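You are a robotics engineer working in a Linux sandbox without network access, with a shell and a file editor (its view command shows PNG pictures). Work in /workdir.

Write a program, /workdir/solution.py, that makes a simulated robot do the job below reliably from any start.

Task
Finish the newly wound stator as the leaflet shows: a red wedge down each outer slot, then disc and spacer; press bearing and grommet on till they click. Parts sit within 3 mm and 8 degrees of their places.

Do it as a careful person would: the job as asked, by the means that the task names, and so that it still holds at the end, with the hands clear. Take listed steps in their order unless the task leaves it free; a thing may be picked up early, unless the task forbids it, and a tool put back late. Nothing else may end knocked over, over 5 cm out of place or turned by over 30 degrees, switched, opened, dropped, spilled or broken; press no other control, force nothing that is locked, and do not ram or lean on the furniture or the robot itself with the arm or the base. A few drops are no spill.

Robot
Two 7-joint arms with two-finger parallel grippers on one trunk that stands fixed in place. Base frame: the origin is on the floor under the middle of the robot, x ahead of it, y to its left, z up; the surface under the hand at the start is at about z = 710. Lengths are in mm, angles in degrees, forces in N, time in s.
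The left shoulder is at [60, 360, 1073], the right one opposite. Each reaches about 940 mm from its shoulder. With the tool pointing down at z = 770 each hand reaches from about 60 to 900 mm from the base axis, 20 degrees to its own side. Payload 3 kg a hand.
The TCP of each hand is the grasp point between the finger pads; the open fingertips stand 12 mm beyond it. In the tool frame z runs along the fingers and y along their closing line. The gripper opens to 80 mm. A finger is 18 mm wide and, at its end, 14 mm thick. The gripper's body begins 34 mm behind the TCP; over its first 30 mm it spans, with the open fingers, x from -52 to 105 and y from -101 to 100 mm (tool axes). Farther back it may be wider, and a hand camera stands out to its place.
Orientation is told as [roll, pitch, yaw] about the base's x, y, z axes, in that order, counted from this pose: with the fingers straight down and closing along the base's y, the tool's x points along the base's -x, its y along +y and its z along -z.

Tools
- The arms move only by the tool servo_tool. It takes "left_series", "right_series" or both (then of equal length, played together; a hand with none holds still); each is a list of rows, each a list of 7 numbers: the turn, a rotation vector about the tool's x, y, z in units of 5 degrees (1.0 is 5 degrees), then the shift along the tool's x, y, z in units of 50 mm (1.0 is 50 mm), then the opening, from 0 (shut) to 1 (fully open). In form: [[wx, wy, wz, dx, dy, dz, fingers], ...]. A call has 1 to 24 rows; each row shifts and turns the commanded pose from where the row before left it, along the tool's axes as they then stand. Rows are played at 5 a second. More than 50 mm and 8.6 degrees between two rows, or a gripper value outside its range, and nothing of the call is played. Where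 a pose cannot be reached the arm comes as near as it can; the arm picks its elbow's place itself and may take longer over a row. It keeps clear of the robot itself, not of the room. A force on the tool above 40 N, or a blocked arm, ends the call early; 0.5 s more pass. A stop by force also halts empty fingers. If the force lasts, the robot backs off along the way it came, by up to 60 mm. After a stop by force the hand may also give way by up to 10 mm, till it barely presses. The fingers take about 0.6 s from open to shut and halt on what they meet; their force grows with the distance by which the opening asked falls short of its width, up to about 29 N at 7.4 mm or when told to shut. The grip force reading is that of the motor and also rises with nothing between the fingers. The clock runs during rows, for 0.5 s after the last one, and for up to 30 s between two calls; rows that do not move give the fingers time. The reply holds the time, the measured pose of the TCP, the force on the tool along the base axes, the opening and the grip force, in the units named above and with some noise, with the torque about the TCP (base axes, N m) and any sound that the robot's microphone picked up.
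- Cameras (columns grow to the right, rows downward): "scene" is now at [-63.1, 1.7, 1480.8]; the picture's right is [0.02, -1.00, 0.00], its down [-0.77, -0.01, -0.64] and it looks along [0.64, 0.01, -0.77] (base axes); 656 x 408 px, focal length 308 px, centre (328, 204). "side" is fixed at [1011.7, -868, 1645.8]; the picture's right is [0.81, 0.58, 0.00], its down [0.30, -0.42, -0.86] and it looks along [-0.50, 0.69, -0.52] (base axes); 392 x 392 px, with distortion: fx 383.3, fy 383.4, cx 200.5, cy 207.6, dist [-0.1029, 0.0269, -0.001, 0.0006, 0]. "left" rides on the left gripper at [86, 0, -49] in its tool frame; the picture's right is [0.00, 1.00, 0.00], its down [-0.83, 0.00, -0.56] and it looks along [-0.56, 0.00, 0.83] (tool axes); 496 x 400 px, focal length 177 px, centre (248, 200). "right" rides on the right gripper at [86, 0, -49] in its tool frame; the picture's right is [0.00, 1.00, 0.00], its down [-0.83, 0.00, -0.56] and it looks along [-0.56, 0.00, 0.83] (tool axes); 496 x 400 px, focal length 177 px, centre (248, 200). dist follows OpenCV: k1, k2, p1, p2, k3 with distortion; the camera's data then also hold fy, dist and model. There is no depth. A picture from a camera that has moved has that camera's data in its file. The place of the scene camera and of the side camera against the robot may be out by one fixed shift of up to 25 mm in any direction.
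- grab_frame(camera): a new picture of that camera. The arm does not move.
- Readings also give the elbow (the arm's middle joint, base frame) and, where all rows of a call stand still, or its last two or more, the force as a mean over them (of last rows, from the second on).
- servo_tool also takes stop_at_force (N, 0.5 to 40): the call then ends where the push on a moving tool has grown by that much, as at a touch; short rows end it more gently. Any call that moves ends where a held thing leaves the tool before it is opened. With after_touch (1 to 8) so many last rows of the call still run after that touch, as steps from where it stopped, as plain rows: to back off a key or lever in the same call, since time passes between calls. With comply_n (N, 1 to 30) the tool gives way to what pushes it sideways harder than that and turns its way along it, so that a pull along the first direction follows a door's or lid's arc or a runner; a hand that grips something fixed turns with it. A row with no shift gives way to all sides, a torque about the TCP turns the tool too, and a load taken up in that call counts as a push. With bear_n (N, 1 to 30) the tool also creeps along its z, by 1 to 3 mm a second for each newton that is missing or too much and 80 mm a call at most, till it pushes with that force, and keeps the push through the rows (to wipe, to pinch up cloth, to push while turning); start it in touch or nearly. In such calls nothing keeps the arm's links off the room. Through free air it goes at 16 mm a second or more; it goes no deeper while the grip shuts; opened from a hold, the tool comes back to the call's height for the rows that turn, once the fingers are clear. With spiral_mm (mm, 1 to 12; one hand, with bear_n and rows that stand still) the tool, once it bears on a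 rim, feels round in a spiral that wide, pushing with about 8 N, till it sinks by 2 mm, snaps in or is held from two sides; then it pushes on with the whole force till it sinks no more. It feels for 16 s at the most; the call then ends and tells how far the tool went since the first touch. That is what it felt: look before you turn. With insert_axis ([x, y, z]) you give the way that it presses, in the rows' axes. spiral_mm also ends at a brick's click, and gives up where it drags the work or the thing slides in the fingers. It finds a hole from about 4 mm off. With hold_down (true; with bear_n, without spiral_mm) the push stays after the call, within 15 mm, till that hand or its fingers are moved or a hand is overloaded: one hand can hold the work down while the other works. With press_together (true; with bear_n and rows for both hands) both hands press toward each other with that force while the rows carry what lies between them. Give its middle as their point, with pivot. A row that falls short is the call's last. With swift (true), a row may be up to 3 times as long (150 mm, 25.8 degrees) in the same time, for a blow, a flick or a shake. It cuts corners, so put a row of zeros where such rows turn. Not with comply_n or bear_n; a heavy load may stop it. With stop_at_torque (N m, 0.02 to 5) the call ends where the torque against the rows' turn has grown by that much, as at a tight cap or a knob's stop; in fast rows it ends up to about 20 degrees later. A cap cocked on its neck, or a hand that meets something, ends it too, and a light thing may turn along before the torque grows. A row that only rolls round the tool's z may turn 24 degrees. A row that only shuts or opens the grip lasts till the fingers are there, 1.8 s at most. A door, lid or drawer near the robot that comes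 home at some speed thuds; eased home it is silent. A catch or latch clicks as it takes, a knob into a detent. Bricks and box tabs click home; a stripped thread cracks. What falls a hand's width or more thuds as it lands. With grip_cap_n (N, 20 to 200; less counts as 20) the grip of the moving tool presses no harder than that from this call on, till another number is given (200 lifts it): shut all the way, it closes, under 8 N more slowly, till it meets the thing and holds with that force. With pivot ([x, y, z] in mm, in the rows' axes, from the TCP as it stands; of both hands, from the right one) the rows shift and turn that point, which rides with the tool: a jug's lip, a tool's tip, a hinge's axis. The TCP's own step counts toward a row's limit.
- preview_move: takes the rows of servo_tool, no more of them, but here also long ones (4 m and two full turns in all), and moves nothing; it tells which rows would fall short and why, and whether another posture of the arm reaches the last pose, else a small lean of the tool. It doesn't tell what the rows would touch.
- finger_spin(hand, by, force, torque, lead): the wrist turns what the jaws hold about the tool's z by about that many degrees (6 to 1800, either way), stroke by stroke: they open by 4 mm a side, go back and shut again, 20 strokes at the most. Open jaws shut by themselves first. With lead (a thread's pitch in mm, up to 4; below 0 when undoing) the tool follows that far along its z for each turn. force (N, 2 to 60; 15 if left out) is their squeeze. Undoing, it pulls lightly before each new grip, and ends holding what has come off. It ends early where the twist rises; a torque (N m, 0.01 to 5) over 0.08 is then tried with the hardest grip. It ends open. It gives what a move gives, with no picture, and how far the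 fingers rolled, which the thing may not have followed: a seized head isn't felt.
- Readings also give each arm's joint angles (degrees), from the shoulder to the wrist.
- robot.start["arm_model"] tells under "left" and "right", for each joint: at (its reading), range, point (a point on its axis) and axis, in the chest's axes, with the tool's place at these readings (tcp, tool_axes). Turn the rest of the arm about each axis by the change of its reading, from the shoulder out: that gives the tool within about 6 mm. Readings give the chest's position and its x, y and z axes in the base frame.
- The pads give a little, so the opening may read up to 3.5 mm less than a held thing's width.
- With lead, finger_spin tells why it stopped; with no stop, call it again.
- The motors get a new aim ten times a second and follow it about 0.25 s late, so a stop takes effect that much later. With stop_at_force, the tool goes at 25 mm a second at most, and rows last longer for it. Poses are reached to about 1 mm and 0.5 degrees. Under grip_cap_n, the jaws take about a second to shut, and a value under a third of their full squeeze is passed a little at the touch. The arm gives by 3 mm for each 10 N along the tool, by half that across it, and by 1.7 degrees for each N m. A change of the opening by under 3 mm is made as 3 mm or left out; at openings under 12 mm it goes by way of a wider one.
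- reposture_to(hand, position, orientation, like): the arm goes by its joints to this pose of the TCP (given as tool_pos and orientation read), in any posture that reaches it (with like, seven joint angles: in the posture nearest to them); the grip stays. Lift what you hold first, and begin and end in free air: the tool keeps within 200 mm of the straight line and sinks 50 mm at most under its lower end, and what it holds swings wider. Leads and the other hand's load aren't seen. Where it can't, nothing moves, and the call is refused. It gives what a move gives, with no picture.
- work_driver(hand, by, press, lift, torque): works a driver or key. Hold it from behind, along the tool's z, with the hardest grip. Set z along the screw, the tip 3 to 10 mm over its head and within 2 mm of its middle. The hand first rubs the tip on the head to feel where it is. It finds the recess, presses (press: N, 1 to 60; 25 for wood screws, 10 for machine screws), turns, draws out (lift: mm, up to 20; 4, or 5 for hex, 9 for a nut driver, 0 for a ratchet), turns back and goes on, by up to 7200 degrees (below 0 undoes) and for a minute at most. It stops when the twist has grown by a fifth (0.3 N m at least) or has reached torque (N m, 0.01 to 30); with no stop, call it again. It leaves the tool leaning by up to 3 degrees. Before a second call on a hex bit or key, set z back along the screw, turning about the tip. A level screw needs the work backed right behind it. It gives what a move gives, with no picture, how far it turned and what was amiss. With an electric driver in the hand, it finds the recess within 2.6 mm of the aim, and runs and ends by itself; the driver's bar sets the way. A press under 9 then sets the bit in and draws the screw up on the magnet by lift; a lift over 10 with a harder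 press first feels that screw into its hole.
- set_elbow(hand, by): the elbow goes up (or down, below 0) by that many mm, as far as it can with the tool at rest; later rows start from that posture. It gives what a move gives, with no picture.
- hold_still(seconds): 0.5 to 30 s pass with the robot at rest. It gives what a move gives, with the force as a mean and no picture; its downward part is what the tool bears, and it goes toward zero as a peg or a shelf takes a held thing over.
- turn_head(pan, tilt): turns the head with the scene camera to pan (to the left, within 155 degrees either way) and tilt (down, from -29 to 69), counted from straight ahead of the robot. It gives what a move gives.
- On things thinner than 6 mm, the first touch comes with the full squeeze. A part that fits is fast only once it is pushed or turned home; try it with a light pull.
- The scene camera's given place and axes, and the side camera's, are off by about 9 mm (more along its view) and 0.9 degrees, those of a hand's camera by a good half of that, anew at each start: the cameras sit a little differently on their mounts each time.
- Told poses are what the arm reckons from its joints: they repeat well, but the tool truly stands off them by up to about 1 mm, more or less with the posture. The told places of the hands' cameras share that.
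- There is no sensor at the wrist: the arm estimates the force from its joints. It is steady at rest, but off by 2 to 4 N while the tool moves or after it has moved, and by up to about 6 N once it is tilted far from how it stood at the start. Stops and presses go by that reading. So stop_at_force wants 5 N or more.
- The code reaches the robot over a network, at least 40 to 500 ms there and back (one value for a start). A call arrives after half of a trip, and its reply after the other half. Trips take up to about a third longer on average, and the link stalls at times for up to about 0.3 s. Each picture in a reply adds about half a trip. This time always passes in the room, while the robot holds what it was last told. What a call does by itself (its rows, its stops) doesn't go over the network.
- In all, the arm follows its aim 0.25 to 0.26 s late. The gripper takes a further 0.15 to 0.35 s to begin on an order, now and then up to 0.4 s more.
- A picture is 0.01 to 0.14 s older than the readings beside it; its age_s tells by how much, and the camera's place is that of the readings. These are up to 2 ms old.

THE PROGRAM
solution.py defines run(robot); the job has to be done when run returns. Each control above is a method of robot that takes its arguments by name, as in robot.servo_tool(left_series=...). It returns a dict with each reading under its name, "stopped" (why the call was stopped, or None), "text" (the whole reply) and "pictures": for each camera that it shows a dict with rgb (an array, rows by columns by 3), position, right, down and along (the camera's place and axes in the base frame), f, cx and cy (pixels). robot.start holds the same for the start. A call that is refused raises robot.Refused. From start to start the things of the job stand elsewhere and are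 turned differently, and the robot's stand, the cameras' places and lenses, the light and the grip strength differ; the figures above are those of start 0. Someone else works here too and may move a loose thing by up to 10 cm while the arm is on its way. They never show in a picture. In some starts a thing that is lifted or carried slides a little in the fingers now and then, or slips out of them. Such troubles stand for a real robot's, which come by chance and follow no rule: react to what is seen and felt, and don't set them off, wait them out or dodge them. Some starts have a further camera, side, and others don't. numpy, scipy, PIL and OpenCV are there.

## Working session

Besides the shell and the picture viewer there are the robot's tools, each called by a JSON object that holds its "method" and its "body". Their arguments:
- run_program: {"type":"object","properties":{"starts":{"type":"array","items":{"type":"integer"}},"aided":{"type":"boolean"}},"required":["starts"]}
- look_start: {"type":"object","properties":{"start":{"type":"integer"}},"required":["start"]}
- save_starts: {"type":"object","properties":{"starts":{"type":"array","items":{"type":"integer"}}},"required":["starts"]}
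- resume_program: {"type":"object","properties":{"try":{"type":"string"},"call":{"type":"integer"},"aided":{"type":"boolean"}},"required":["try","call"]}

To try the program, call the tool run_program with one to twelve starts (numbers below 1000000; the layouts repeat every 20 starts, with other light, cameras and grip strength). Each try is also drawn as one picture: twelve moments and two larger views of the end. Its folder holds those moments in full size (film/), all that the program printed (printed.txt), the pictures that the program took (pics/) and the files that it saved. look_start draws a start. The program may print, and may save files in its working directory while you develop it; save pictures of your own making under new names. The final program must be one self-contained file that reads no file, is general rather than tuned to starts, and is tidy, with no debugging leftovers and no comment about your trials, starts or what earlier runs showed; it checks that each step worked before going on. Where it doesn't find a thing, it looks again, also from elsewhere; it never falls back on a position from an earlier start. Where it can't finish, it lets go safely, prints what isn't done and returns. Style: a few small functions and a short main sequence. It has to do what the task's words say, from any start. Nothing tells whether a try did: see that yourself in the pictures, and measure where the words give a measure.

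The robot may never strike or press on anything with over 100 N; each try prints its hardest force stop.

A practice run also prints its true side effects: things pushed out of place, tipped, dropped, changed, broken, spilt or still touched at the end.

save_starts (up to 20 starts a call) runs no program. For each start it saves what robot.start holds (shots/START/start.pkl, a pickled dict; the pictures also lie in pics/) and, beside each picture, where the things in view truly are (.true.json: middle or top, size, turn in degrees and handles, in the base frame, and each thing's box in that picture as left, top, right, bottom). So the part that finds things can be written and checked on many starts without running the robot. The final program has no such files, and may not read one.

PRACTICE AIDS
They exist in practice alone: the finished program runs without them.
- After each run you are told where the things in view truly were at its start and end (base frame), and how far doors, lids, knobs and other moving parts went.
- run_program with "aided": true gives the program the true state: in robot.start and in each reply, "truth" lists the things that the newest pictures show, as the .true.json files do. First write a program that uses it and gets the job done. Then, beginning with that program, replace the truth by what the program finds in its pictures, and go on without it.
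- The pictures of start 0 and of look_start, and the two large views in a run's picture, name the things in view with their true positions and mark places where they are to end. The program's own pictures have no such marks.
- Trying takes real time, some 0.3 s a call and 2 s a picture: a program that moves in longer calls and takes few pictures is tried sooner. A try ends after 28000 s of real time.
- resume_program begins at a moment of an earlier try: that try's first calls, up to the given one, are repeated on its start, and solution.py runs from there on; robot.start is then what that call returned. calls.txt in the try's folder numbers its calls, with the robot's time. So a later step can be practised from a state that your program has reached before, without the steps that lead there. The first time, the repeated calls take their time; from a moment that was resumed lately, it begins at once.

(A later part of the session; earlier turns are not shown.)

```bash
cd /workdir; ls; ls src; wc -l src/*; cat build.sh; cat wn.sh nt.sh
```

```text
__pycache__
build.sh
cal13.pkl
dev_tail.py
devlib.py
dv.py
exp
fit0.py
fit1.py
geo.py
ik.py
mk.sh
mkres.py
mont.py
nt.sh
pics
plot.py
py.sh
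runs
shots
solution.py
src
start0
summ.py
t1.py
t10.py
t11.py
t12.py
t13.py
t14.py
t15.py
t16.py
t2.py
t3.py
t4.py
t5.py
t6.py
t7.py
t8.py
t9.py
v1.py
v2.py
wn.sh
a_head.py
b_view.py
c_stator.py
d_parts.py
e_find.py
f_wedge.py
g_room.py
m_hand.py
n_setup.py
p_fetch.py
q_wedges.py
r_rings.py
z_main.py
   54 src/a_head.py
   69 src/b_view.py
   97 src/c_stator.py
  124 src/d_parts.py
   48 src/e_find.py
  123 src/f_wedge.py
   46 src/g_room.py
  125 src/m_hand.py
   72 src/n_setup.py
  147 src/p_fetch.py
  153 src/q_wedges.py
  135 src/r_rings.py
   50 src/z_main.py
 1243 total
#!/bin/bash
# build.sh dev [extra.py] | final
if [ "$1" = dev ]; then cat src/[a-z]_*.py dev_tail.py $2 > solution.py; else cat src/[a-z]_*.py | grep -v '#DEV' | cat -s > /tmp/s.py; python tidy.py /tmp/s.py solution.py; fi
python -m py_compile solution.py
#!/bin/bash
# wedge notes, compact
./nt.sh runs/$1/notes.txt 260 | sed -E 's/ \[ ?-?[0-9]+ -?[0-9]+ -?[0-9]+ [0-9]+ -?[0-9]+ -?[0-9]+ -?[0-9]+\]$//; s/settle [0-9]+//; s/ tilt / t/; s/; the commanded.*//' | cut -c1-${2:-120}
#!/bin/bash
# compact notes
sed 's/#\([0-9]*\)\/\([0-9]*\) \[[^]]*\]/#\1\/\2/; s/true-seen/t-s/; s/\. / /g; s/\.\]/]/g' $1 | grep -v "^  done" | tr -s ' ' | cut -c1-${2:-170}
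```

```bash
cd /workdir; cat src/a_head.py src/b_view.py src/c_stator.py
```

```text
"""Finish a wound stator: twelve wedges, disc, spacer, bearing and grommet.

Lengths are in mm and angles in degrees, in the robot's base frame.
"""
from collections import namedtuple
from itertools import chain

import cv2
import numpy as np
from scipy.ndimage import gaussian_filter1d, map_coordinates
from scipy.optimize import least_squares
from scipy.spatial import ConvexHull
from scipy.spatial.transform import Rotation
from scipy.special import expit

DEV = [] #DEV
UP = np.array([0.0, 0.0, 1.0])
TABLE, BOARD, RACK, BLOCK = 710.0, 718.0, 730.0, 750.0   # heights of the tops
FACE, SHOULDER, SHAFT_END = 768.0, 788.0, 838.0          # heights on the stator


# ---------------------------------------------------------------- geometry

def heading(angle):
    """Level unit vector(s) at the given angle(s) from the x axis."""
    a = np.radians(angle)
    return np.stack([np.cos(a), np.sin(a), 0 * a], -1)


def turn(vector):
    """Rotation matrix of a rotation vector in degrees."""
    return Rotation.from_rotvec(np.radians(vector)).as_matrix()


def turn_vector(matrix):
    return np.degrees(Rotation.from_matrix(matrix).as_rotvec())


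def tool_axes(yaw=0.0, pitch=0.0, roll=0.0):
    """Tool axes (as columns) for an orientation as the robot tells it."""
    return Rotation.from_euler("xyz", [roll, pitch, yaw], degrees=True).as_matrix() @ np.diag([-1.0, 1.0, -1.0])


def at_height(point, z):
    return np.array([point[0], point[1], z], float)


def level_distance(a, b):
    return np.linalg.norm((np.asarray(a) - b)[..., :2], axis=-1)


def unit(v):
    return v / np.maximum(np.linalg.norm(v, axis=-1, keepdims=True), 1e-9)


# ---------------------------------------------------------------- pictures

class View:
    """A hand camera's picture. tool: the hand's position and axes; mount: the camera's shift and turn on the hand."""

    def __init__(self, picture, tool, mount):
        self.picture, self.tool, self.rgb = picture, tool, picture["rgb"]
        self.origin, self.axes = tool[0] + tool[1] @ mount[:3], tool[1] @ turn(mount[3:])
        self.f, self.centre = picture["f"], np.array([picture["cx"], picture["cy"]])

    def mounted(self, mount):
        return View(self.picture, self.tool, mount)

    def project(self, points):
        local = (points - self.origin) @ self.axes
        return self.centre + self.f * local[..., :2] / np.maximum(local[..., 2:], 1.0)

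    def shows(self, points, margin=4):
        pixel = self.project(points)
        return ((pixel > margin) & (pixel < np.array(self.rgb.shape[1::-1]) - margin)).all(-1)

    def shows_clear(self, points):
        """In the picture, and short of the rows that the fingers reach."""
        pos, axes = self.tool
        return self.shows(points) & (self.project(points)[..., 1] < self.project(pos + axes @ [9, 0, 13])[1] - 2)

    def on_level(self, pixel, z):
        """The point at height z that a pixel looks at."""
        ray = self.axes @ np.r_[(pixel - self.centre) / self.f, 1.0]
        return self.origin + ray * (z - self.origin[2]) / ray[2]

    def sample(self, image, points):
        return sample(image, self.project(points))


def sample(image, pixels):
    """Bilinear values of an image at pixel positions."""
    if image.ndim == 3:
        return np.stack([sample(image[..., c], pixels) for c in range(image.shape[2])], -1)
    return map_coordinates(image, [pixels[..., 1] - 0.5, pixels[..., 0] - 0.5], output=np.float32, order=1, mode="nearest")


def level_grid(centre, half_x, half_y, step):
    """Points of a level rectangle round a centre, as an array of rows (x) and columns (y)."""
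    x, y = np.mgrid[-int(half_x / step):int(half_x / step) + 1, -int(half_y / step):int(half_y / step) + 1]
    return centre + step * np.stack([x, y, 0 * x], -1)


def profiles(view, image, points, tangents, outwards, reach):
    """Image profiles across model edges: offsets (px), profiles, the edges' pixels and their normals."""
    pixel = view.project(points)
    along = unit(view.project(points + 0.1 * tangents) - pixel)
    normal = along[:, ::-1] * [1, -1]
    normal *= np.sign(np.sum(normal * (view.project(points + 0.1 * outwards) - pixel), 1) + 1e-9)[:, None]
    offsets = np.arange(-reach - 2, reach + 2.01, 0.25)
    line = pixel[:, None] + offsets[:, None] * normal[:, None]
    values = np.mean([sample(image, line + s * along[:, None]) for s in (-0.7, 0.0, 0.7)], 0)
    return offsets, values, pixel, normal


def peaks(offsets, response):
    """Sub-pixel place and height of each row's maximum; the height is 0 where it lies at an end."""
    offsets, response = offsets[7:-7], response[:, 7:-7]
    i, row = np.argmax(response[:, 1:-1], 1) + 1, np.arange(len(response))
    before, top, after = response[row, i - 1], response[row, i], response[row, i + 1]
    shift = np.clip(0.5 * (before - after) / np.minimum(before - 2 * top + after, -1e-6), -1, 1)
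    return offsets[i] + 0.25 * shift, np.where((top >= before) & (top >= after), top, 0)


# ---------------------------------------------------------------- seeing the stator

def face_pattern():
    """Marks on the stator's face: points, directions from dark to bright, and which are thin slits."""
    marks = []
    for k in range(6):
        marks += [(20.5 * heading(60 * k - 18.0) + 4.1 * heading(a), heading(a), False) for a in np.arange(0.0, 360, 30)]
        marks += [(27.0 * heading(60 * k + 12.0) + 1.3 * heading(a), heading(a), False) for a in np.arange(0.0, 360, 60)]
    for a in np.arange(0.0, 360, 15):
        marks += [(66 * heading(a + b), -heading(a + b), False) for b in (3.75, 7.5, 11.25)]
        marks += [(r * heading(a), heading(a + 90), True) for r in ((64.9,) if a % 30 else (52.0, 62.5, 64.5))]
    return tuple(np.array(column) for column in zip(*marks))


MARKS, MARK_NORMALS, SLITS = face_pattern()


def face_points(pose):
    """The marks for a stator pose: centre of the face, then its turn as a rotation vector."""
    return pose[:3] + MARKS @ turn(pose[3:6]).T


def find_marks(view, pose, reach, covered):
    """Where the marks show in a picture: (which were found, their pixels, their normals)."""
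    points, normals = face_points(pose), MARK_NORMALS @ turn(pose[3:6]).T
    offsets, values, pixel, normal = profiles(view, view.rgb.min(2), points, np.cross(normals, UP), normals, reach)
    edge = 4 * gaussian_filter1d(values, 2.4, axis=1, order=1)
    slit = 16 * gaussian_filter1d(values, 3.0, axis=1, order=2)
    offset, strength = peaks(offsets, np.where(SLITS[:, None], slit, edge))
    found = (strength > 0.1 * values.max(1) + 1) & view.shows(points) & (level_distance(points, pose[:3]) > covered)
    rise = (view.origin - points) / (view.origin - points)[:, 2:]
    for height in np.arange(0, 72, 3):
        radius = level_distance(points + height * rise, pose[:3])
        found &= radius > (11.5 if height < 20 else 9)                             # behind the shaft
        if 0 < height <= 6:
            found &= (np.abs(radius - 57.2) > 3.2) & (np.abs(radius - 42.5) > 6.5)  # behind the windings
    return found, pixel + offset[:, None] * normal, normal


def mark_errors(view, pose, marks, bloom):
    """Pixel errors of found marks; bright steel looks wider by `bloom` pixels."""
    found, pixel, normal = marks
    return (np.sum((view.project(face_points(pose)) - pixel) * normal, 1) - bloom * ~SLITS)[found]


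def fit_face(view, pose, slack, reaches=(3, 2, 1.5), covered=0.0):
    """Refine a stator pose, each number within about its slack. Gives pose, marks and the count that fit."""
    x = np.zeros(7)
    for reach in reaches:
        marks = find_marks(view, pose + x[:6], reach, covered)
        x = least_squares(lambda x: np.r_[mark_errors(view, pose + x[:6], marks, x[6]), 0.25 * x / np.r_[slack, 0.3]],
                          x, loss="soft_l1", f_scale=reach / 12).x
    return pose + x[:6], marks, int(np.sum(np.abs(mark_errors(view, pose + x[:6], marks, x[6])) < 0.4))


def spot_face(view, near, half, step):
    """Rough stator pose from its bright rings within `half` of a point, and how well it matches."""
    grid = level_grid(at_height(near, FACE), half + 70, half + 70, step)
    seen = view.sample(view.rgb.min(2), grid) * view.shows(grid)
    pattern = level_grid(np.zeros(3), 70, 70, step)
    best = (-1.0, None)
    for scale in np.arange(0.9, 1.11, 0.02):
        r = np.linalg.norm(pattern, axis=-1) / scale
        steel = np.where(r < 10, 0.4, (r < 35) | (np.abs(r - 51.5) < 2.5) | (np.abs(r - 63) < 3)).astype(np.float32)
        match = cv2.matchTemplate(seen, cv2.GaussianBlur(steel, (0, 0), 1), cv2.TM_CCOEFF_NORMED)
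        _, score, _, (col, row) = cv2.minMaxLoc(match)
        if score > best[0]:
            best = score, view.origin + (grid[row + len(r) // 2, col + len(r) // 2] - view.origin) / scale
    score, centre = best
    yaws = np.arange(-30.0, 30, 1)
    holes = centre + 20.5 * heading(yaws[:, None] + np.arange(-18.0, 340, 60))
    darkness = gaussian_filter1d(view.sample(view.rgb.min(2), holes).sum(1), 4, mode="wrap")
    return np.r_[centre, 0, 0, yaws[np.argmin(darkness)]], score


def solve_mount(views, mount, near):
    """How the camera really sits, and the stator's pose, from pictures of its face at several turns of the hand."""
    sights = []
    for view in views:
        pose, marks, count = fit_face(view, spot_face(view, near, 30, 0.8)[0], [9, 9, 9, 1, 1, 4], (4, 3, 2, 1.5, 1.5))
        if count > 80:
            sights.append((view, marks, pose))
    if len(sights) < len(views) - 1:
        return None

    def errors(x):
        """x: the mount, the face's middle and turn, the bloom, and how far each told pose is out."""
        slips = x[11:].reshape(-1, 3)
        return np.concatenate([mark_errors(view.mounted(x[:6]), np.r_[x[6:9] + slip, 0, 0, x[9]], marks, x[10])
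                               for (view, marks, _), slip in zip(sights, slips)] + [x[8:9] - FACE, 2 * x[11:]])

    rough = np.median([pose for _, _, pose in sights], 0)
    start = np.r_[mount, rough[:2], FACE, rough[5], np.zeros(1 + 3 * len(sights))]
    fit = least_squares(errors, start, loss="soft_l1", f_scale=0.3, ftol=1e-5)
    return (fit.x[:6], np.r_[fit.x[6:9], 0, 0, fit.x[9]]) if np.median(np.abs(fit.fun)) < 0.6 else None
```

```bash
cd /workdir; cat src/d_parts.py src/e_find.py src/f_wedge.py src/g_room.py
```

```text
# ---------------------------------------------------------------- seeing the round parts

def greenness(rgb):
    r, g, b = np.moveaxis(rgb, -1, 0)
    return (g - np.maximum(r, b)) / (g + 15)


def yellowness(rgb):
    r, g, b = np.moveaxis(rgb, -1, 0)
    return (1.5 * g - 0.5 * r - b - 4 * np.maximum(g - r, 0)) / (r + 15)


def redness(rgb):
    """About 0.6 on a wedge, 0.3 on the bearing's seal, and 0 or less on wood and copper."""
    r, g, b = np.moveaxis(rgb, -1, 0)
    return (r - g - 2 * np.abs(g - b)) / (r + 15)


def orangeness(rgb):
    r, g, b = np.moveaxis(rgb, -1, 0)
    return (r - g - 0.7 * np.abs(g - b)) / (r + 15)


def blackness(rgb):
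    return -0.5 * np.log(rgb.max(-1) + 8)


# grip: width where it is held; overlap: how far down its side the fingers reach; leeway: how much less will do
# seat: height of its middle when fitted
# circles: (radius, height over the middle, side of the part from which it shows whole)
# band: radius and height of a circle on which the colour measure is at least `pale`
Part = namedtuple("Part", "name radius height grip overlap leeway seat circles colour band pale")
DISC = Part("disc", 28.0, 10.0, 27.0, 4.0, 2.5, 773.0, [(13.5, 5, 1), (10.7, 5, 1), (28, -4, 0), (10.7, -5, -1)],
            greenness, (21, -3), 0.06)
SPACER = Part("spacer", 14.5, 10.0, 29.0, 4.0, 2.5, 783.0, [(r, 5 * s, s) for r in (14.4, 10.7) for s in (1, -1)],
              yellowness, (12.6, 5), 0.12)
BEARING = Part("bearing", 17.5, 11.0, 35.0, 10.0, 6.5, 794.0, [(r, 5.4 * s, s) for r in (17.2, 14.8, 10.9, 7.9) for s in (1, -1)],
               orangeness, (12.8, 5), 0.17)
GROMMET = Part("grommet", 11.5, 15.0, 23.0, 6.5, 3.0, 835.0, [(10, 7.5, 1), (4, 7.5, 1), (11.5, -7.5, -1), (7.9, -7.5, -1)],
               blackness, (5, 0), -2.4)
WEDGE = Part("wedge", 17.0, 2.0, 8.0, 4.5, 4.5, 767.0, [], redness, (2, 1), 0.2)

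# axis: where the part's upper side faces; along: the way a wedge's length runs
Place = namedtuple("Place", "centre axis score along", defaults=[np.zeros(3)])


def lies_level(place):
    return abs(place.axis[2]) > np.cos(np.radians(8))


def cross_axes(axis):
    """Two unit vectors square to an axis and to each other."""
    first = unit(np.cross(axis, [0.31, 0.95, 0.0]) + 1e-6)
    return first, np.cross(axis, first)


def edge_tensor(view):
    """Products of the colour gradients at each pixel, on a logarithmic brightness scale."""
    if not hasattr(view, "tensor"):
        smooth = np.log(cv2.GaussianBlur(view.rgb.astype(np.float32), (0, 0), 0.7) + 12)
        du, dv = (cv2.Scharr(smooth, -1, *order) / 32 for order in ((1, 0), (0, 1)))
        view.tensor = np.stack([(du * du).mean(2), (du * dv).mean(2), (dv * dv).mean(2)], -1)
    return view.tensor


def outline_edges(view, part, centres, axes):
    """For many poses at once, along the part's outline: the picture's gradient energy across it and along it,
    each point's weight, and the way the outline runs in the picture."""
    centres, axes = centres[:, None], axes[:, None]
    first, second = cross_axes(axes)
    angle = np.linspace(0, 2 * np.pi, 32, endpoint=False)[:, None]
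    out, tangent = np.cos(angle) * first + np.sin(angle) * second, np.cos(angle) * second - np.sin(angle) * first
    points, tangents, weights = [], [], []
    for radius, height, side in part.circles:
        circle = centres + radius * out + height * axes
        sight = view.origin - circle
        whole = side * np.sum(sight * axes, -1) >= 0
        near_half = (np.sum(sight * out, -1) > 0) & (radius > 0.85 * part.radius)
        points.append(circle), tangents.append(tangent), weights.append(whole | near_half)
    flank = unit(np.cross(axes, view.origin - centres))
    steps = np.linspace(-0.4, 0.4, 4)[:, None] * part.height
    for side in (-1, 1):
        points.append(centres + side * flank * part.grip / 2 + steps * axes), tangents.append(axes + 0 * steps)
        weights.append(0 * points[-1][..., 0] + np.linalg.norm(np.cross(axes, unit(view.origin - centres)), axis=-1))
    points, tangents, weights = (np.concatenate(c, 1) for c in (points, tangents, weights))
    pixel = view.project(points)
    u, v = np.moveaxis(unit(view.project(points + 0.1 * tangents) - pixel), -1, 0)
    uu, uv, vv = np.moveaxis(sample(edge_tensor(view), pixel), -1, 0) * view.shows(points)
    across, along = uu * v * v - 2 * uv * u * v + vv * u * u, uu * u * u + 2 * uv * u * v + vv * v * v
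    return np.abs(across), np.abs(along), weights, np.arctan2(v, u)


def sharpness(view, part, centres, axes):
    """Peaks where the outline lies on the picture's edges."""
    across, along, weights, _ = outline_edges(view, part, centres, axes)
    return np.average((across + 1e-5) ** 0.25 - (along + 1e-5) ** 0.25, 1, weights)


def likeness(view, part, centre, axis):
    """Near 1 where edges, however faint, follow the outline in every direction that it takes."""
    across, along, weights, direction = outline_edges(view, part, centre[None], axis[None])
    follows = (across - 3 * along) / (across + 3 * along + 3e-4)
    shares = [weights * np.cos(direction - a) ** 8 for a in np.radians([0, 30, 60, 90, 120, 150])]
    return np.mean(np.sort([np.sum(share * follows) / (share.sum() + 1) for share in shares])[:4])


def fit_part(views, part, centre, axis, spread, lean, count=240, rounds=14):
    """The best pose near a guess, by a shrinking random search; spread is in mm per axis, lean in degrees."""
    random = np.random.default_rng(0)
    tilts = np.array(cross_axes(axis))
    spread = np.r_[np.ones(3) * spread, np.radians([lean, lean])]
    mean, cover = np.zeros(5), np.diag(spread ** 2)
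    for _ in range(rounds):
        x = np.vstack([mean, random.multivariate_normal(mean, cover, count)])
        centres, axes = centre + x[:, :3], unit(axis + x[:, 3:] @ tilts)
        score = np.mean([sharpness(view, part, centres, axes) for view in views], 0)
        score -= 0.002 * np.sum((x / spread) ** 2, 1)
        best = x[np.argsort(-score)[:count // 10]]
        cover = 0.2 * cover + 0.8 * (best - mean).T @ (best - mean) / len(best)
        mean = best.mean(0)
    centre, axis = centre + mean[:3], unit(axis + mean[3:] @ tilts)
    return Place(centre, axis, np.mean([likeness(view, part, centre, axis) for view in views]))



def own_colour(views, part, place):
    """The part's colour measure on the circle where it should show its own colour."""
    first, second = cross_axes(place.axis)
    angle = np.linspace(0, 2 * np.pi, 24, endpoint=False)[:, None]
    radius, height = part.band
    points = place.centre + height * place.axis + radius * (np.cos(angle) * first + np.sin(angle) * second)
    return np.median([part.colour(view.sample(view.rgb, points)) for view in views])


def fit_ring(views, part, guess, quick=False):
    """The pose of a ring that lies near the guess, whichever way up."""
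    def best_of(axes):
        return max((fit_part(views, part, guess, axis, 4, 9, count=120, rounds=8) for axis in axes), key=lambda p: p.score)

    axes = [UP] + [unit(2 * UP + heading(a)) for a in range(0, 0 if quick else 360, 90)]
    place = best_of(axes + [-axis for axis in axes if part in (DISC, GROMMET)])
    if not quick:
        if place.score < 0.3:
            place = max(place, best_of(heading(np.arange(0, 360, 30))), key=lambda p: p.score)
        place = fit_part(views, part, place.centre, place.axis, 2, 5)
    if part in (SPACER, BEARING) and place.axis[2] < 0:
        place = place._replace(axis=-place.axis)
    return place if own_colour(views, part, place) > part.pale else place._replace(score=0.0)


def colour_contrast(view, part, grid):
    """How much more of the part's colour each grid point has on a ring round it than on most sides farther out."""
    colour = part.colour(view.sample(view.rgb, grid))
    offset = level_grid(np.zeros(3), part.radius + 12, part.radius + 12, 1.5)
    r = np.linalg.norm(offset, axis=-1)
    band = np.abs(r - part.band[0]) < (5 if part is GROMMET else 2)
    sides = [(np.abs(r - part.radius - 8) < 3) & (offset @ heading(a) > 0.85 * r) for a in range(0, 360, 60)]
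    inner, *outer = (cv2.filter2D(colour, -1, mask / mask.sum()) for mask in [band] + sides)
    return np.sqrt(np.maximum(inner - np.sort(outer, 0)[-2], 0)) * view.shows(grid, 12)


def colour_spots(views, part, near, allowed):
    """The places round a point where the views agree best on a spot of the part's colour."""
    floors = (TABLE, TABLE + 4, BOARD, BOARD + 8, RACK, BLOCK, FACE + 5)
    grids = np.array([level_grid(at_height(near, z + part.height / 2 + part.band[1]), 170, 190, 1.5) for z in floors])
    contrast = np.array([np.mean([colour_contrast(view, part, grid) for view in views], 0) * allowed(grid, z)
                         for grid, z in zip(grids, floors)])
    best = contrast.max(0)
    tops = np.argwhere((best >= cv2.dilate(best, np.ones((17, 17)))) & (best > 0.1))
    tops = sorted(map(tuple, tops), key=lambda i: -best[i])[:14]
    return [grids[np.argmax(contrast[:, i, j]), i, j] - part.band[1] * UP for i, j in tops]

# ---------------------------------------------------------------- seeing wedges

def wedge_corners(centre, axes, low=-17.0, high=17.0):
    """Corners of a wedge between two stations of its length; the axes are width, thickness, length."""
    stations = [low, *(s for s in (-14, 14) if low < s < high), high]
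    taper = np.interp(stations, [-17, -14, 14, 17], [0.63, 1, 1, 0.63])
    local = [(4 * t * a, t * b, s) for s, t in zip(stations, taper) for a in (-1, 1) for b in (-1, 1)]
    return centre + np.array(local) @ axes.T


def standing(yaw):
    """Axes of an upright wedge whose width lies along the given heading."""
    return np.stack([heading(yaw), heading(yaw + 90), UP], 1)


def outline_distance(view, corners, pixels):
    """Signed pixel distance from the outline of a convex body."""
    lines = ConvexHull(view.project(corners)).equations
    return (pixels @ lines[:, :2].T + lines[:, 2]).max(1)


def fit_red(views, shape, slack, window=None, border=4):
    """Fit a red convex body, shape(x) -> corners, with x within about its slack. Gives x and the match (0 to 1).

    Only pixels round window(x) count, if that is given."""
    window = window or shape
    x, count = np.zeros(len(slack)), len(slack)
    for _ in range(2):
        patches = []
        for view in views:
            pixel = view.project(window(x))
            low = np.clip(pixel.min(0) - border, 0, np.array(view.rgb.shape[1::-1]) - 3).astype(int)
            high = np.clip(pixel.max(0) + border + 1, low + 3, view.rgb.shape[1::-1]).astype(int)
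            rows, cols = np.mgrid[low[1]:high[1], low[0]:high[0]].reshape(2, -1)
            pixels = np.stack([cols, rows], 1) + 0.5
            near = outline_distance(view, window(x), pixels) < border
            if near.sum() < 12:
                return x, 0.0
            patches.append((view, pixels[near], np.maximum(redness(view.rgb[rows[near], cols[near]].astype(float)), 0)))
        seen = np.concatenate([red for _, _, red in patches])

        def drawn(x):
            return np.concatenate([expit(-outline_distance(v, shape(x), p) / 0.45) for v, p, _ in patches])

        fit = least_squares(lambda p: np.r_[p[count] * drawn(p[:count]) - seen, 0.1 * p[:count] / slack], np.r_[x, 0.5])
        x = fit.x[:count]
    match = np.corrcoef(drawn(x), seen + 1e-6 * np.arange(len(seen)) / len(seen))[0, 1]
    return x, match * min(1.0, fit.x[count] / 0.2)


def fit_racked(views, guess, yaw):
    """Middle and axes of a wedge that stands in a rack near the guess, or None."""
    guess = at_height(guess, BOARD + 17)

    def pose(x):
        return guess + x[:3], standing(yaw) @ turn([x[3], x[4], 0])

    x, match = fit_red(views, lambda x: wedge_corners(*pose(x), low=-5), [4, 4, 0.3, 1, 0.7])
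    DEV.append(('rack',round(match,2),x[2:])) #DEV
    return pose(x) if match > 0.7 else None


def spot_racked(views, near, allowed):
    """Middles of the wedges that stand in a rack round a point."""
    grid = level_grid(at_height(near, BOARD + 17), 150, 180, 1.0)
    votes = [np.mean([view.sample(np.maximum(redness(view.rgb.astype(np.float32)), 0), grid + h * UP)
                      for h in (-2, 2, 6, 10, 14)], 0) * view.shows(grid) for view in views]
    votes = cv2.GaussianBlur(np.min(votes, 0), (0, 0), 1) * allowed(grid)
    tops = np.argwhere((votes >= cv2.dilate(votes, np.ones((25, 25)))) & (votes > 0.08))
    found = [fit_racked(views, grid[i], 0.0) for i in sorted(map(tuple, tops), key=lambda i: -votes[i])[:12]]
    return [pose[0] for pose in found if pose]


def fit_tip(view, tip, axes, sliding):
    """Where the lower end of a held wedge really is, or None if it can't be made out.

    One picture doesn't give the depth, so the end is sought across the wedge and along one more direction."""
    stations, across = np.arange(-14.0, 8, 0.25), np.arange(-1.0, 1.1, 0.5)
    strip = tip + stations[:, None, None] * axes[:, 2] + across[:, None] * axes[:, 1]
    run = np.cumsum(redness(view.sample(view.rgb, strip)).max(1)[::-1] - 0.15)[::-1]
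    rough = stations[np.argmax(run)]
    basis = np.stack([axes[:, 1], sliding], 1)
    gain = np.ptp(view.project(np.array([tip, tip + axes[:, 2]]))[:, 1]) / np.diff(view.project(np.array([tip - sliding, tip]))[:, 1])[0]
    best = (0.6, None)
    for start in {0.0, gain * (rough + 2) if rough < -6 else 0.0}:
        centre = tip + 17 * axes[:, 2] + start * sliding
        x, match = fit_red([view], lambda x: wedge_corners(centre + basis @ x, axes), [2, 2],
                           window=lambda x: wedge_corners(centre + basis @ x, axes, high=-9))
        DEV.append(('held',round(match,2))) #DEV
        if match > best[0]:
            best = match, centre + basis @ x - 17 * axes[:, 2]
    return best[1]


def fit_flat(views, guess):
    """The pose of a wedge that lies near the guess."""
    headings = np.arange(0.0, 180, 10)
    lines = guess + np.arange(-16.0, 17, 2)[:, None, None] * heading(headings)
    yaw = headings[np.argmax(sum(redness(view.sample(view.rgb, lines)).sum(0) for view in views))]

    def pose(x):
        return guess + x[:3], np.stack([heading(yaw + 90), UP, heading(yaw)], 1) @ turn([x[3], x[4], 0])

    x, match = fit_red(views, lambda x: wedge_corners(*pose(x)), [6, 6, 4, 3, 15], border=7)
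    centre, axes = pose(x)
    return Place(centre, axes[:, 1], (match - 0.68) * (axes[2, 1] > 0.7), axes[:, 2])


def height_in_slot(views, mouth, yaw):
    """How far the wedge in a slot stands above its seat, or None if the slot is empty.

    Glare or the shaft can hide a wedge and copper can look red, so three pictures have to agree."""
    heights = np.arange(8.0, 34, 0.5)
    points = mouth + heights[:, None, None] * UP + 0.8 * heading(yaw + np.arange(0, 360, 60))
    red = np.array([redness(view.sample(view.rgb, points)).max(1) for view in views])
    shades = np.median(red[:, heights < 14], 1)
    DEV.append(('%.2f'%np.sort(shades)[-3],)) #DEV
    if np.sum(shades > 0.22) < 3:
        return None
    top = heights[np.argmax(np.cumsum(red[shades > 0.22].min(0) - 0.17))]
    DEV.append(('/%.0f,'%(FACE + top - WEDGE.seat - 17),)) #DEV
    return FACE + top - WEDGE.seat - 17


# ---------------------------------------------------------------- keeping clear of things

def box_points(*spans):
    return np.stack(np.meshgrid(*(np.linspace(a, b, 2 + int(abs(b - a) / 9)) for a, b in spans)), -1).reshape(-1, 3)


FINGERTIP = np.array([0.0, 0.0, 12.0])
GRIPPER = np.concatenate([box_points((-20, 20), (-101, 101), (-90, -34)),     # body
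                          box_points((-32, 32), (-65, 65), (-130, -65)),      # wrist
                          box_points((-52, -31), (-16, 16), (-85, -43)),      # plug
                          box_points((20, 105), (-25, 25), (-70, -34))])      # camera


class Bench:
    """What stands on the table: the stator on its block, the leaflet behind it, and a rack on either side."""

    def __init__(self, middle):
        self.middle = at_height(middle, 0)
        self.racks = {}    # side: middle and heading
        self.wedges = {}   # side: the wedges that are left in its rack, nearest to the stator first

    def distance(self, points):
        """Rough distance of points from these things."""
        x, y, z = np.moveaxis(points - self.middle, -1, 0)
        r = np.hypot(x, y)
        distances = [np.max([np.abs(x) - 70, np.abs(y) - 70, z - BLOCK], 0),
                     np.maximum(r - 66, z - FACE - np.where(r > 58, 16, 5)),
                     np.maximum(r - 8, z - SHAFT_END),
                     np.max([0.866 * (91 - x) + 0.5 * (z - TABLE), np.abs(y - 52) - 210, z - 976], 0)]
        for middle, yaw in self.racks.values():
            across, along = (np.abs((points - middle) @ heading(yaw + a)) for a in (0, 90))
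            distances.append(np.max([across - 12, along - 93, z - RACK], 0))
        return np.min(distances, 0)

    def clearance(self, pos, axes, opening):
        fingers = [box_points((-9, 9), (s * opening / 2, s * (opening / 2 + 14)), (-34, 12)) for s in (-1, 1)]
        return self.distance(pos + np.vstack([GRIPPER, *fingers]) @ axes.T).min()

    def may_lie(self, points, floor, views):
        """At which points a part could lie on a floor of this height and show in all views."""
        seen = np.all([self.distance(points + t * unit(view.origin - points)) > -1 for view in views for t in (0, 40, 80)], 0)
        if floor < RACK:
            return seen
        return seen & (self.distance(points * [1, 1, 0] + (floor - 2) * UP) < 0) & (points[..., 0] < self.middle[0] + 70)
```

```bash
cd /workdir; cat src/m_hand.py src/n_setup.py src/p_fetch.py
```

```text
# ---------------------------------------------------------------- moving

class Unfinished(Exception):
    """A step that could not be done."""


class Slipped(Exception):
    """The thing in the fingers has left them."""


class Hand:
    """One arm with its gripper and camera."""

    def __init__(self, robot, side):
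        self.robot, self.side, self.reading = robot, side, robot.start
        self.sign = 1 if side == "left" else -1
        self.opening = float(np.clip(self.width, 0, 80))
        told = robot.start["pictures"][side]
        self.mount = np.r_[self.axes.T @ (told["position"] - self.pos),
                           turn_vector(self.axes.T @ np.stack([told["right"], told["down"], told["along"]], 1))]
        self.other = None    # the other hand
        self.clicked = False
        self.stator = None   # pose of the stator's face as this hand last measured it

    @property
    def pos(self):
        return np.array(self.reading[self.side + "_tool_pos"])

    @property
    def axes(self):
        return tool_axes(*self.reading[self.side + "_orientation"][::-1])

    @property
    def width(self):
        return self.reading[self.side + "_grip_width"]

    @property
    def tip(self):
        return self.pos + self.axes @ FINGERTIP

    def spare_reach(self, pos, axes):
        """How much farther the wrist could be from the shoulder at this pose."""
        return 803 - np.linalg.norm(pos - 210 * axes[:, 2] - [60, 360 * self.sign, 1073])

    def play(self, steps, **options):
        """Play steps of (turn, shift) in the tool's axes. True if they ran to their end."""
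        rows = [[*map(float, np.r_[np.asarray(w) / 5, np.asarray(d) / 50]), self.opening / 80] for w, d in steps]
        for first in range(0, len(rows), 24):
            self.reading = self.robot.servo_tool(**{self.side + "_series": rows[first:first + 24]}, **options)
            self.clicked |= any(line.startswith("heard") and ("snap" in line or "click" in line)
                                for line in self.reading["text"].splitlines())
            if "held thing left" in self.reading["text"]:
                self.grip(self.width + 8)
                raise Slipped("a part left the fingers")
            if self.reading["stopped"]:
                return False
        return True

    def steps(self, poses, stride):
        """Steps that lead in straight lines through poses of (position, axes)."""
        steps, pos, axes = [], self.pos, self.axes
        for to_pos, to_axes in poses:
            spin = turn_vector(axes.T @ to_axes)
            count = int(np.ceil(max(np.linalg.norm(to_pos - pos) / stride, np.linalg.norm(spin) / 8, 1)))
            steps += [(spin / count, (axes @ turn(spin * i / count)).T @ (to_pos - pos) / count) for i in range(count)]
            pos, axes = to_pos, to_axes
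        return steps

    def move(self, pos, axes=None, stride=40, **options):
        return self.play(self.steps([(pos, self.axes if axes is None else axes)], stride), **options)

    def stay(self, rows, **options):
        return self.play([(np.zeros(3), np.zeros(3))] * rows, **options)

    def feel_down(self, z, stride=2):
        """Lower the fingertips to a height, or until they touch something. True if they got there."""
        return self.move(self.pos + (z - self.tip[2]) * UP, stride=stride, stop_at_force=5)

    def travel(self, pos, axes, over=870.0):
        """Up to a safe height, across and down, with the other hand out of the way."""
        self.other.park()
        over = max(over, pos[2])
        for _ in range(2):
            poses = [(at_height(self.pos, over), self.axes)] if self.pos[2] < over - 3 else []
            poses += [(at_height(pos, over), axes)] + ([(pos, axes)] if pos[2] < over - 1 else [])
            self.play(self.steps(poses, 40))
            if np.linalg.norm(self.pos - pos) < 5 and np.linalg.norm(turn_vector(axes.T @ self.axes)) < 3:
                return
            self.robot.say('TRAVEL FAILED',pos,self.pos,self.reading['stopped'],self.reading[self.side+'_joint angles']) #DEV
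            self.park()
        raise Unfinished(f"the {self.side} hand could not get to {np.round(pos)}")

    def settle(self, point, target, axes, tolerance):
        """Bring a point (tool frame) onto a level target, within a tolerance across and along the closing line.

        The arm lands up to 0.5 mm off its aim; a short wiggle draws that error anew."""
        across = unit(axes[:, 1] * [1, 1, 0])
        frame = np.stack([np.cross(across, UP), across])
        for attempt in range(12):
            error = target - self.pos - self.axes @ point
            if (np.abs(frame @ error) < np.array(tolerance) * (1 + attempt / 12)).all() and abs(error[2]) < 1:
                break
            goal = target - axes @ point
            self.play(self.steps([(goal + 2.2 * heading(137.0 * attempt), axes), (goal, axes)], 40))
        DEV.append(('settle',attempt)) #DEV

    def grip(self, opening):
        """Set the opening in mm and wait for the fingers."""
        self.opening = opening
        self.stay(4)

    def look(self):
        picture = self.robot.grab_frame(camera=self.side)["pictures"][self.side]
        self.robot.log(self) #DEV
        return View(picture, (self.pos, self.axes), self.mount)

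    def park(self):
        """Out of the other hand's way, and back into the arm's plain posture."""
        rest = [590, 560 * self.sign, 1000]
        if np.linalg.norm(self.pos - rest) > 20:
            self.move(at_height(self.pos, max(self.pos[2], 950)))
            self.reading = self.robot.reposture_to(hand=self.side, position=rest, orientation=[0, 0, 0],
                                                   like=[-20, 10, 0, 120, 0, 50, -20])


# ---------------------------------------------------------------- getting to know the bench

def find_stator(hand):
    """Rough middle of the stator's face, looked for from several places."""
    for x, y in ((560, 0), (560, 130), (560, -130), (450, 0), (660, 0), (450, 200), (450, -200)):
        hand.travel(np.array([x, y, 1030.0]), tool_axes(), over=1000)
        view = hand.look()
        pose, score = spot_face(view, hand.pos, 170, 1.5)
        if score > 0.42:
            return at_height(view.on_level(view.project(pose[:3]), FACE), FACE)
    raise Unfinished("the stator was not found")


def calibrate(hand, near):
    """Find how the hand's camera really sits, and with it the stator's pose."""
    for extra in (0, 20, 40):
        views = []
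        for yaw, pitch, ahead, aside, z in ((0, 0, 15, 55, 880), (0, 0, 15, -55, 880), (-70, 0, 15, 0, 865), (-70, 30, 50, 0, 875),
                                            (0, -20, 10, 0, 890), (70, 30, 50, 0, 875), (70, 0, 15, 0, 865)):
            pos = at_height(near + ahead * heading(yaw) + [0, aside, 0], z + extra)
            while pitch > 0 and hand.spare_reach(pos, tool_axes(yaw, pitch)) < 20:
                pos, pitch = pos - 6 * heading(yaw), pitch - 5
            hand.travel(pos, tool_axes(yaw, pitch), over=865)
            views.append(hand.look())
        solved = solve_mount(views, hand.mount, near)
        if solved:
            hand.mount, hand.stator = solved
            hand.robot.say(hand.side,hand.mount,hand.stator) #DEV
            return
    raise Unfinished(f"the {hand.side} camera could not be calibrated")


def measure_stator(hand, view, covered=0.0):
    """Update the hand's idea of the stator's pose from a close picture; the stator can turn on its block."""
    for guess in (lambda: hand.stator, lambda: respot(view, hand.stator)):
        pose, _, count = fit_face(view, guess(), [3, 3, 0.4, 0.05, 0.05, 3], covered=covered)
        DEV.append(('face',count)) #DEV
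        if count > (35 if covered else 60):
            hand.stator = np.r_[pose[:3], 0, 0, pose[5]]
            return


def respot(view, old):
    """A fresh rough pose, with the turn kept nearest to the old one."""
    pose = spot_face(view, old[:3], 30, 0.8)[0]
    return np.r_[view.on_level(view.project(pose[:3]), old[2]), 0, 0, old[5] + (pose[5] - old[5] + 30) % 60 - 30]


def look_twice(hand, point, z=880, aside=45):
    """Two pictures of the surroundings of a point, from either side of it."""
    views = []
    for y in sorted((-aside, aside), key=lambda y: abs(point[1] + y - hand.pos[1])):
        hand.travel(at_height(point + [10, y, 0], z), tool_axes())
        views.append(hand.look())
    return views


def survey_rack(hand, bench, side):
    """Find the wedges that stand in the rack on one side, and with them the rack."""
    for ahead in (0, -70, 60):
        near = bench.middle + [ahead, side * 210, 0]
        found = spot_racked(look_twice(hand, near), near - [30, 0, 0],
                            lambda p: (bench.distance(p) > 3) & (side * (p - bench.middle)[..., 1] > 0))
        bench.wedges[side] = sorted(found, key=lambda p: side * p[1])
        if len(found) > 1:
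            dx, dy = side * (bench.wedges[side][-1] - bench.wedges[side][0])[:2]
            yaw = np.degrees(np.arctan2(-dx, dy))
            bench.racks[side] = bench.wedges[side][-1] - 80 * side * heading(yaw + 90), yaw
        if found:
            return


# ---------------------------------------------------------------- fetching a loose part

SEARCH = ((0, 210), (60, 270), (-110, 170), (-100, 20), (-20, 390), (-190, 280), (-200, 60))   # ahead and outward of the stator


def fit_loose(views, part, guess, quick=False):
    return fit_flat(views, guess) if part is WEDGE else fit_ring(views, part, guess, quick)


def search(hand, bench, part):
    """Yields places where the part may lie, each with the hand that saw it; looks farther and farther round."""
    for ahead, aside in SEARCH:
        for seeker in (hand, hand.other):
            near = bench.middle + [ahead, seeker.sign * aside, 0]
            views = look_twice(seeker, near)
            spots = colour_spots(views, part, near, lambda points, floor: bench.may_lie(points, floor, views))
            places = sorted((fit_loose(views, part, spot, quick=True) for spot in spots), key=lambda p: -p.score)
            hand.robot.say(' survey',part.name,*['%.2f%s'%(p.score,(p.centre-bench.middle).round()) for p in places[:4]]) #DEV
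            yield from ((seeker, place.centre) for place in places[:3] if place.score > 0.08)


def grasp_point(part, place, axes):
    """Where the fingertips go. A flat wedge is taken by the end that lies toward the camera."""
    point = place.centre + 14 * place.along * np.sign(place.along @ axes[:, 0])
    return point + (part.height / 2 - part.overlap if lies_level(place) else -2.5) * UP


def best_grasp(hand, bench, part, place, blocked):
    """Tool axes with room for the hand and its closing line square to the part, unlike those that were blocked."""
    def merit(yaw, pitch):
        axes = tool_axes(yaw, pitch)
        room = bench.clearance(grasp_point(part, place, axes) - axes @ FINGERTIP, axes, hand.opening)
        askew = abs(axes[:, 1] @ place.along) + (0 if lies_level(place) else abs(axes[:, 1] @ place.axis))
        repeats = sum(abs(axes[:, 1] @ other[:, 1]) > 0.85 for other in blocked)
        return min(room, 6) - 40 * askew - 10 * repeats - pitch / 4 - abs(yaw) / 150 + axes[:, 0] @ hand.axes[:, 0] / 2

    choices = [(-hand.sign * yaw, pitch) for yaw in range(-75, 101, 5) for pitch in (0, 15)]
    return tool_axes(*max(choices, key=lambda choice: merit(*choice)))


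def inspect(hand, bench, part, guess, axes):
    """The pose of the part from three close pictures; the hand ends above it."""
    above, ahead, views = guess - 55 * axes[:, 2], -unit(axes[:, 0] * [1, 1, 0]), []
    aside = max((side * 55 * axes[:, 1] for side in (-1, 1)), key=lambda d: bench.clearance(above + d, axes, hand.opening))
    for pos in (above + 75 * ahead + 15 * UP, above + aside, above):
        while bench.clearance(pos, axes, hand.opening) < 5:
            pos = pos + 10 * UP
        hand.travel(pos, axes)
        views.append(hand.look())
    place = fit_loose(views, part, guess)
    hand.robot.note(' inspect '+part.name,place.centre,part.name,hand,'score %.2f'%place.score,place.axis*10,hand.reading[hand.side+'_orientation']) #DEV
    return place


def pick(hand, bench, part, guess):
    """Look closely and take the part. Gives its pose in the tool's frame, or None."""
    place, blocked = Place(guess, UP, 0.0), []
    for _ in range(6):
        hand.opening = (2 * part.radius if part is DISC and place.axis[2] < 0.7 else part.grip) + 11
        axes = best_grasp(hand, bench, part, place, blocked)
        if not place.score or np.linalg.norm(turn_vector(axes.T @ hand.axes)) > 12:
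            place = inspect(hand, bench, part, place.centre, axes)
            if place.score < 0.17:
                return None
            continue
        point = grasp_point(part, place, axes)
        hand.move(at_height(point, max(point[2] + 16, RACK + 6)) - axes @ FINGERTIP, axes, stride=15, stop_at_force=8)
        hand.settle(FINGERTIP, at_height(point, hand.tip[2]), axes, (0.6, 0.6))
        hand.feel_down(point[2])
        hand.robot.say(' down',hand.tip-point,'room %.0f'%bench.clearance(hand.pos,axes,hand.opening),DEV) #DEV
        if hand.tip[2] < point[2] + part.leeway:
            return close_on(hand, part, place)
        blocked.append(axes)
        hand.move(hand.pos + 40 * UP)
    return None


def close_on(hand, part, place):
    """Shut the fingers and lift. Gives the part's pose in the tool's frame, or None if it isn't between them."""
    opening = hand.opening
    hand.grip(0)
    axis = np.sign(place.axis[2]) * UP if lies_level(place) else place.axis
    held = Place(hand.axes.T @ (place.centre - hand.pos) * [1, 0, 1], unit(hand.axes.T @ axis * [1, 0, 1]), place.score)
    hand.robot.say(' grip',hand.width,held.centre) #DEV
    if hand.width < 0.2 * part.grip:
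        hand.grip(opening)
        held = None
    hand.move(hand.pos + 24 * UP, stride=8)
    return held


def level_pitch(held):
    """The tool's pitch at which the held part lies as level as the table's nearness allows."""
    return max(range(-15, 41), key=lambda pitch: abs(tool_axes(0, pitch)[2] @ held.axis))


def hand_over(giver, bench, part, held):
    """Pass a ring that is upside down to the other hand, which meets it head on. Gives its pose in that hand."""
    taker, meeting = giver.other, np.array([550.0, 0.0, 1020.0])
    axes = tool_axes(90 * giver.sign, 90 + level_pitch(held))
    giver.park()
    giver.travel(meeting - axes @ held.centre, axes)
    taken = FINGERTIP + [0, 0, part.height / 2 - part.overlap]
    axes, taker.opening = tool_axes(0, 0, -90 * taker.sign), part.grip + 14
    taker.move(meeting - axes @ (taken + [0, 0, 60]), axes)
    taker.move(meeting - axes @ (taken + [0, 0, 14]), axes)
    centre = giver.pos + giver.axes @ held.centre
    taker.settle(taken + [0, 0, 14], centre, axes, (0.6, 0.6))
    taker.move(centre - axes @ taken, axes, stride=3, stop_at_force=8)
    taker.grip(0)
    taker.look(); taker.robot.note(' handover',centre,part.name,taker,taker.pos+taker.axes@taken-centre,taker.width,giver.width,taker.reading[taker.side+'_force']) #DEV
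    if taker.width < 0.4 * part.grip:
        taker.grip(part.grip + 14)
        taker.move(taker.pos - 80 * axes[:, 2])
        return giver, held
    giver.grip(2 * part.radius + 14)
    giver.move(giver.pos - 80 * giver.axes[:, 2], stride=15)
    return taker, Place(taken, -UP, held.score)


def lay_down(hand, bench, held, side):
    """Set the held part on the free table in front of a board. Gives the place."""
    spot, axes = bench.middle + [-145, 150 * side, TABLE + 6], tool_axes(0, level_pitch(held))
    hand.travel(spot + 30 * UP - axes @ held.centre, axes)
    hand.feel_down(TABLE - 2)
    hand.robot.say(' laid',hand.tip) #DEV
    hand.grip(min(hand.width + 24, 80))
    hand.move(hand.pos + 40 * UP, stride=15)
    return spot


def fetch(hand, bench, part, guesses=()):
    """Find the part and take it level and right side up. Gives the hand that holds it and its pose in that hand."""
    for hand, guess in chain(guesses, search(hand, bench, part)):
        for _ in range(4):
            held = pick(hand, bench, part, guess)
            if held is None:
                break
            upward = hand.axes[2] @ held.axis
            if upward > 0.995 and (part is not WEDGE or hand.width > 5 and level_pitch(held) == 0):
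                return hand, held
            if upward < -0.995:
                hand, held = hand_over(hand, bench, part, held)
            guess = lay_down(hand, bench, held, hand.sign)
    raise Unfinished(f"the {part.name} was not found, or could not be picked up")
```

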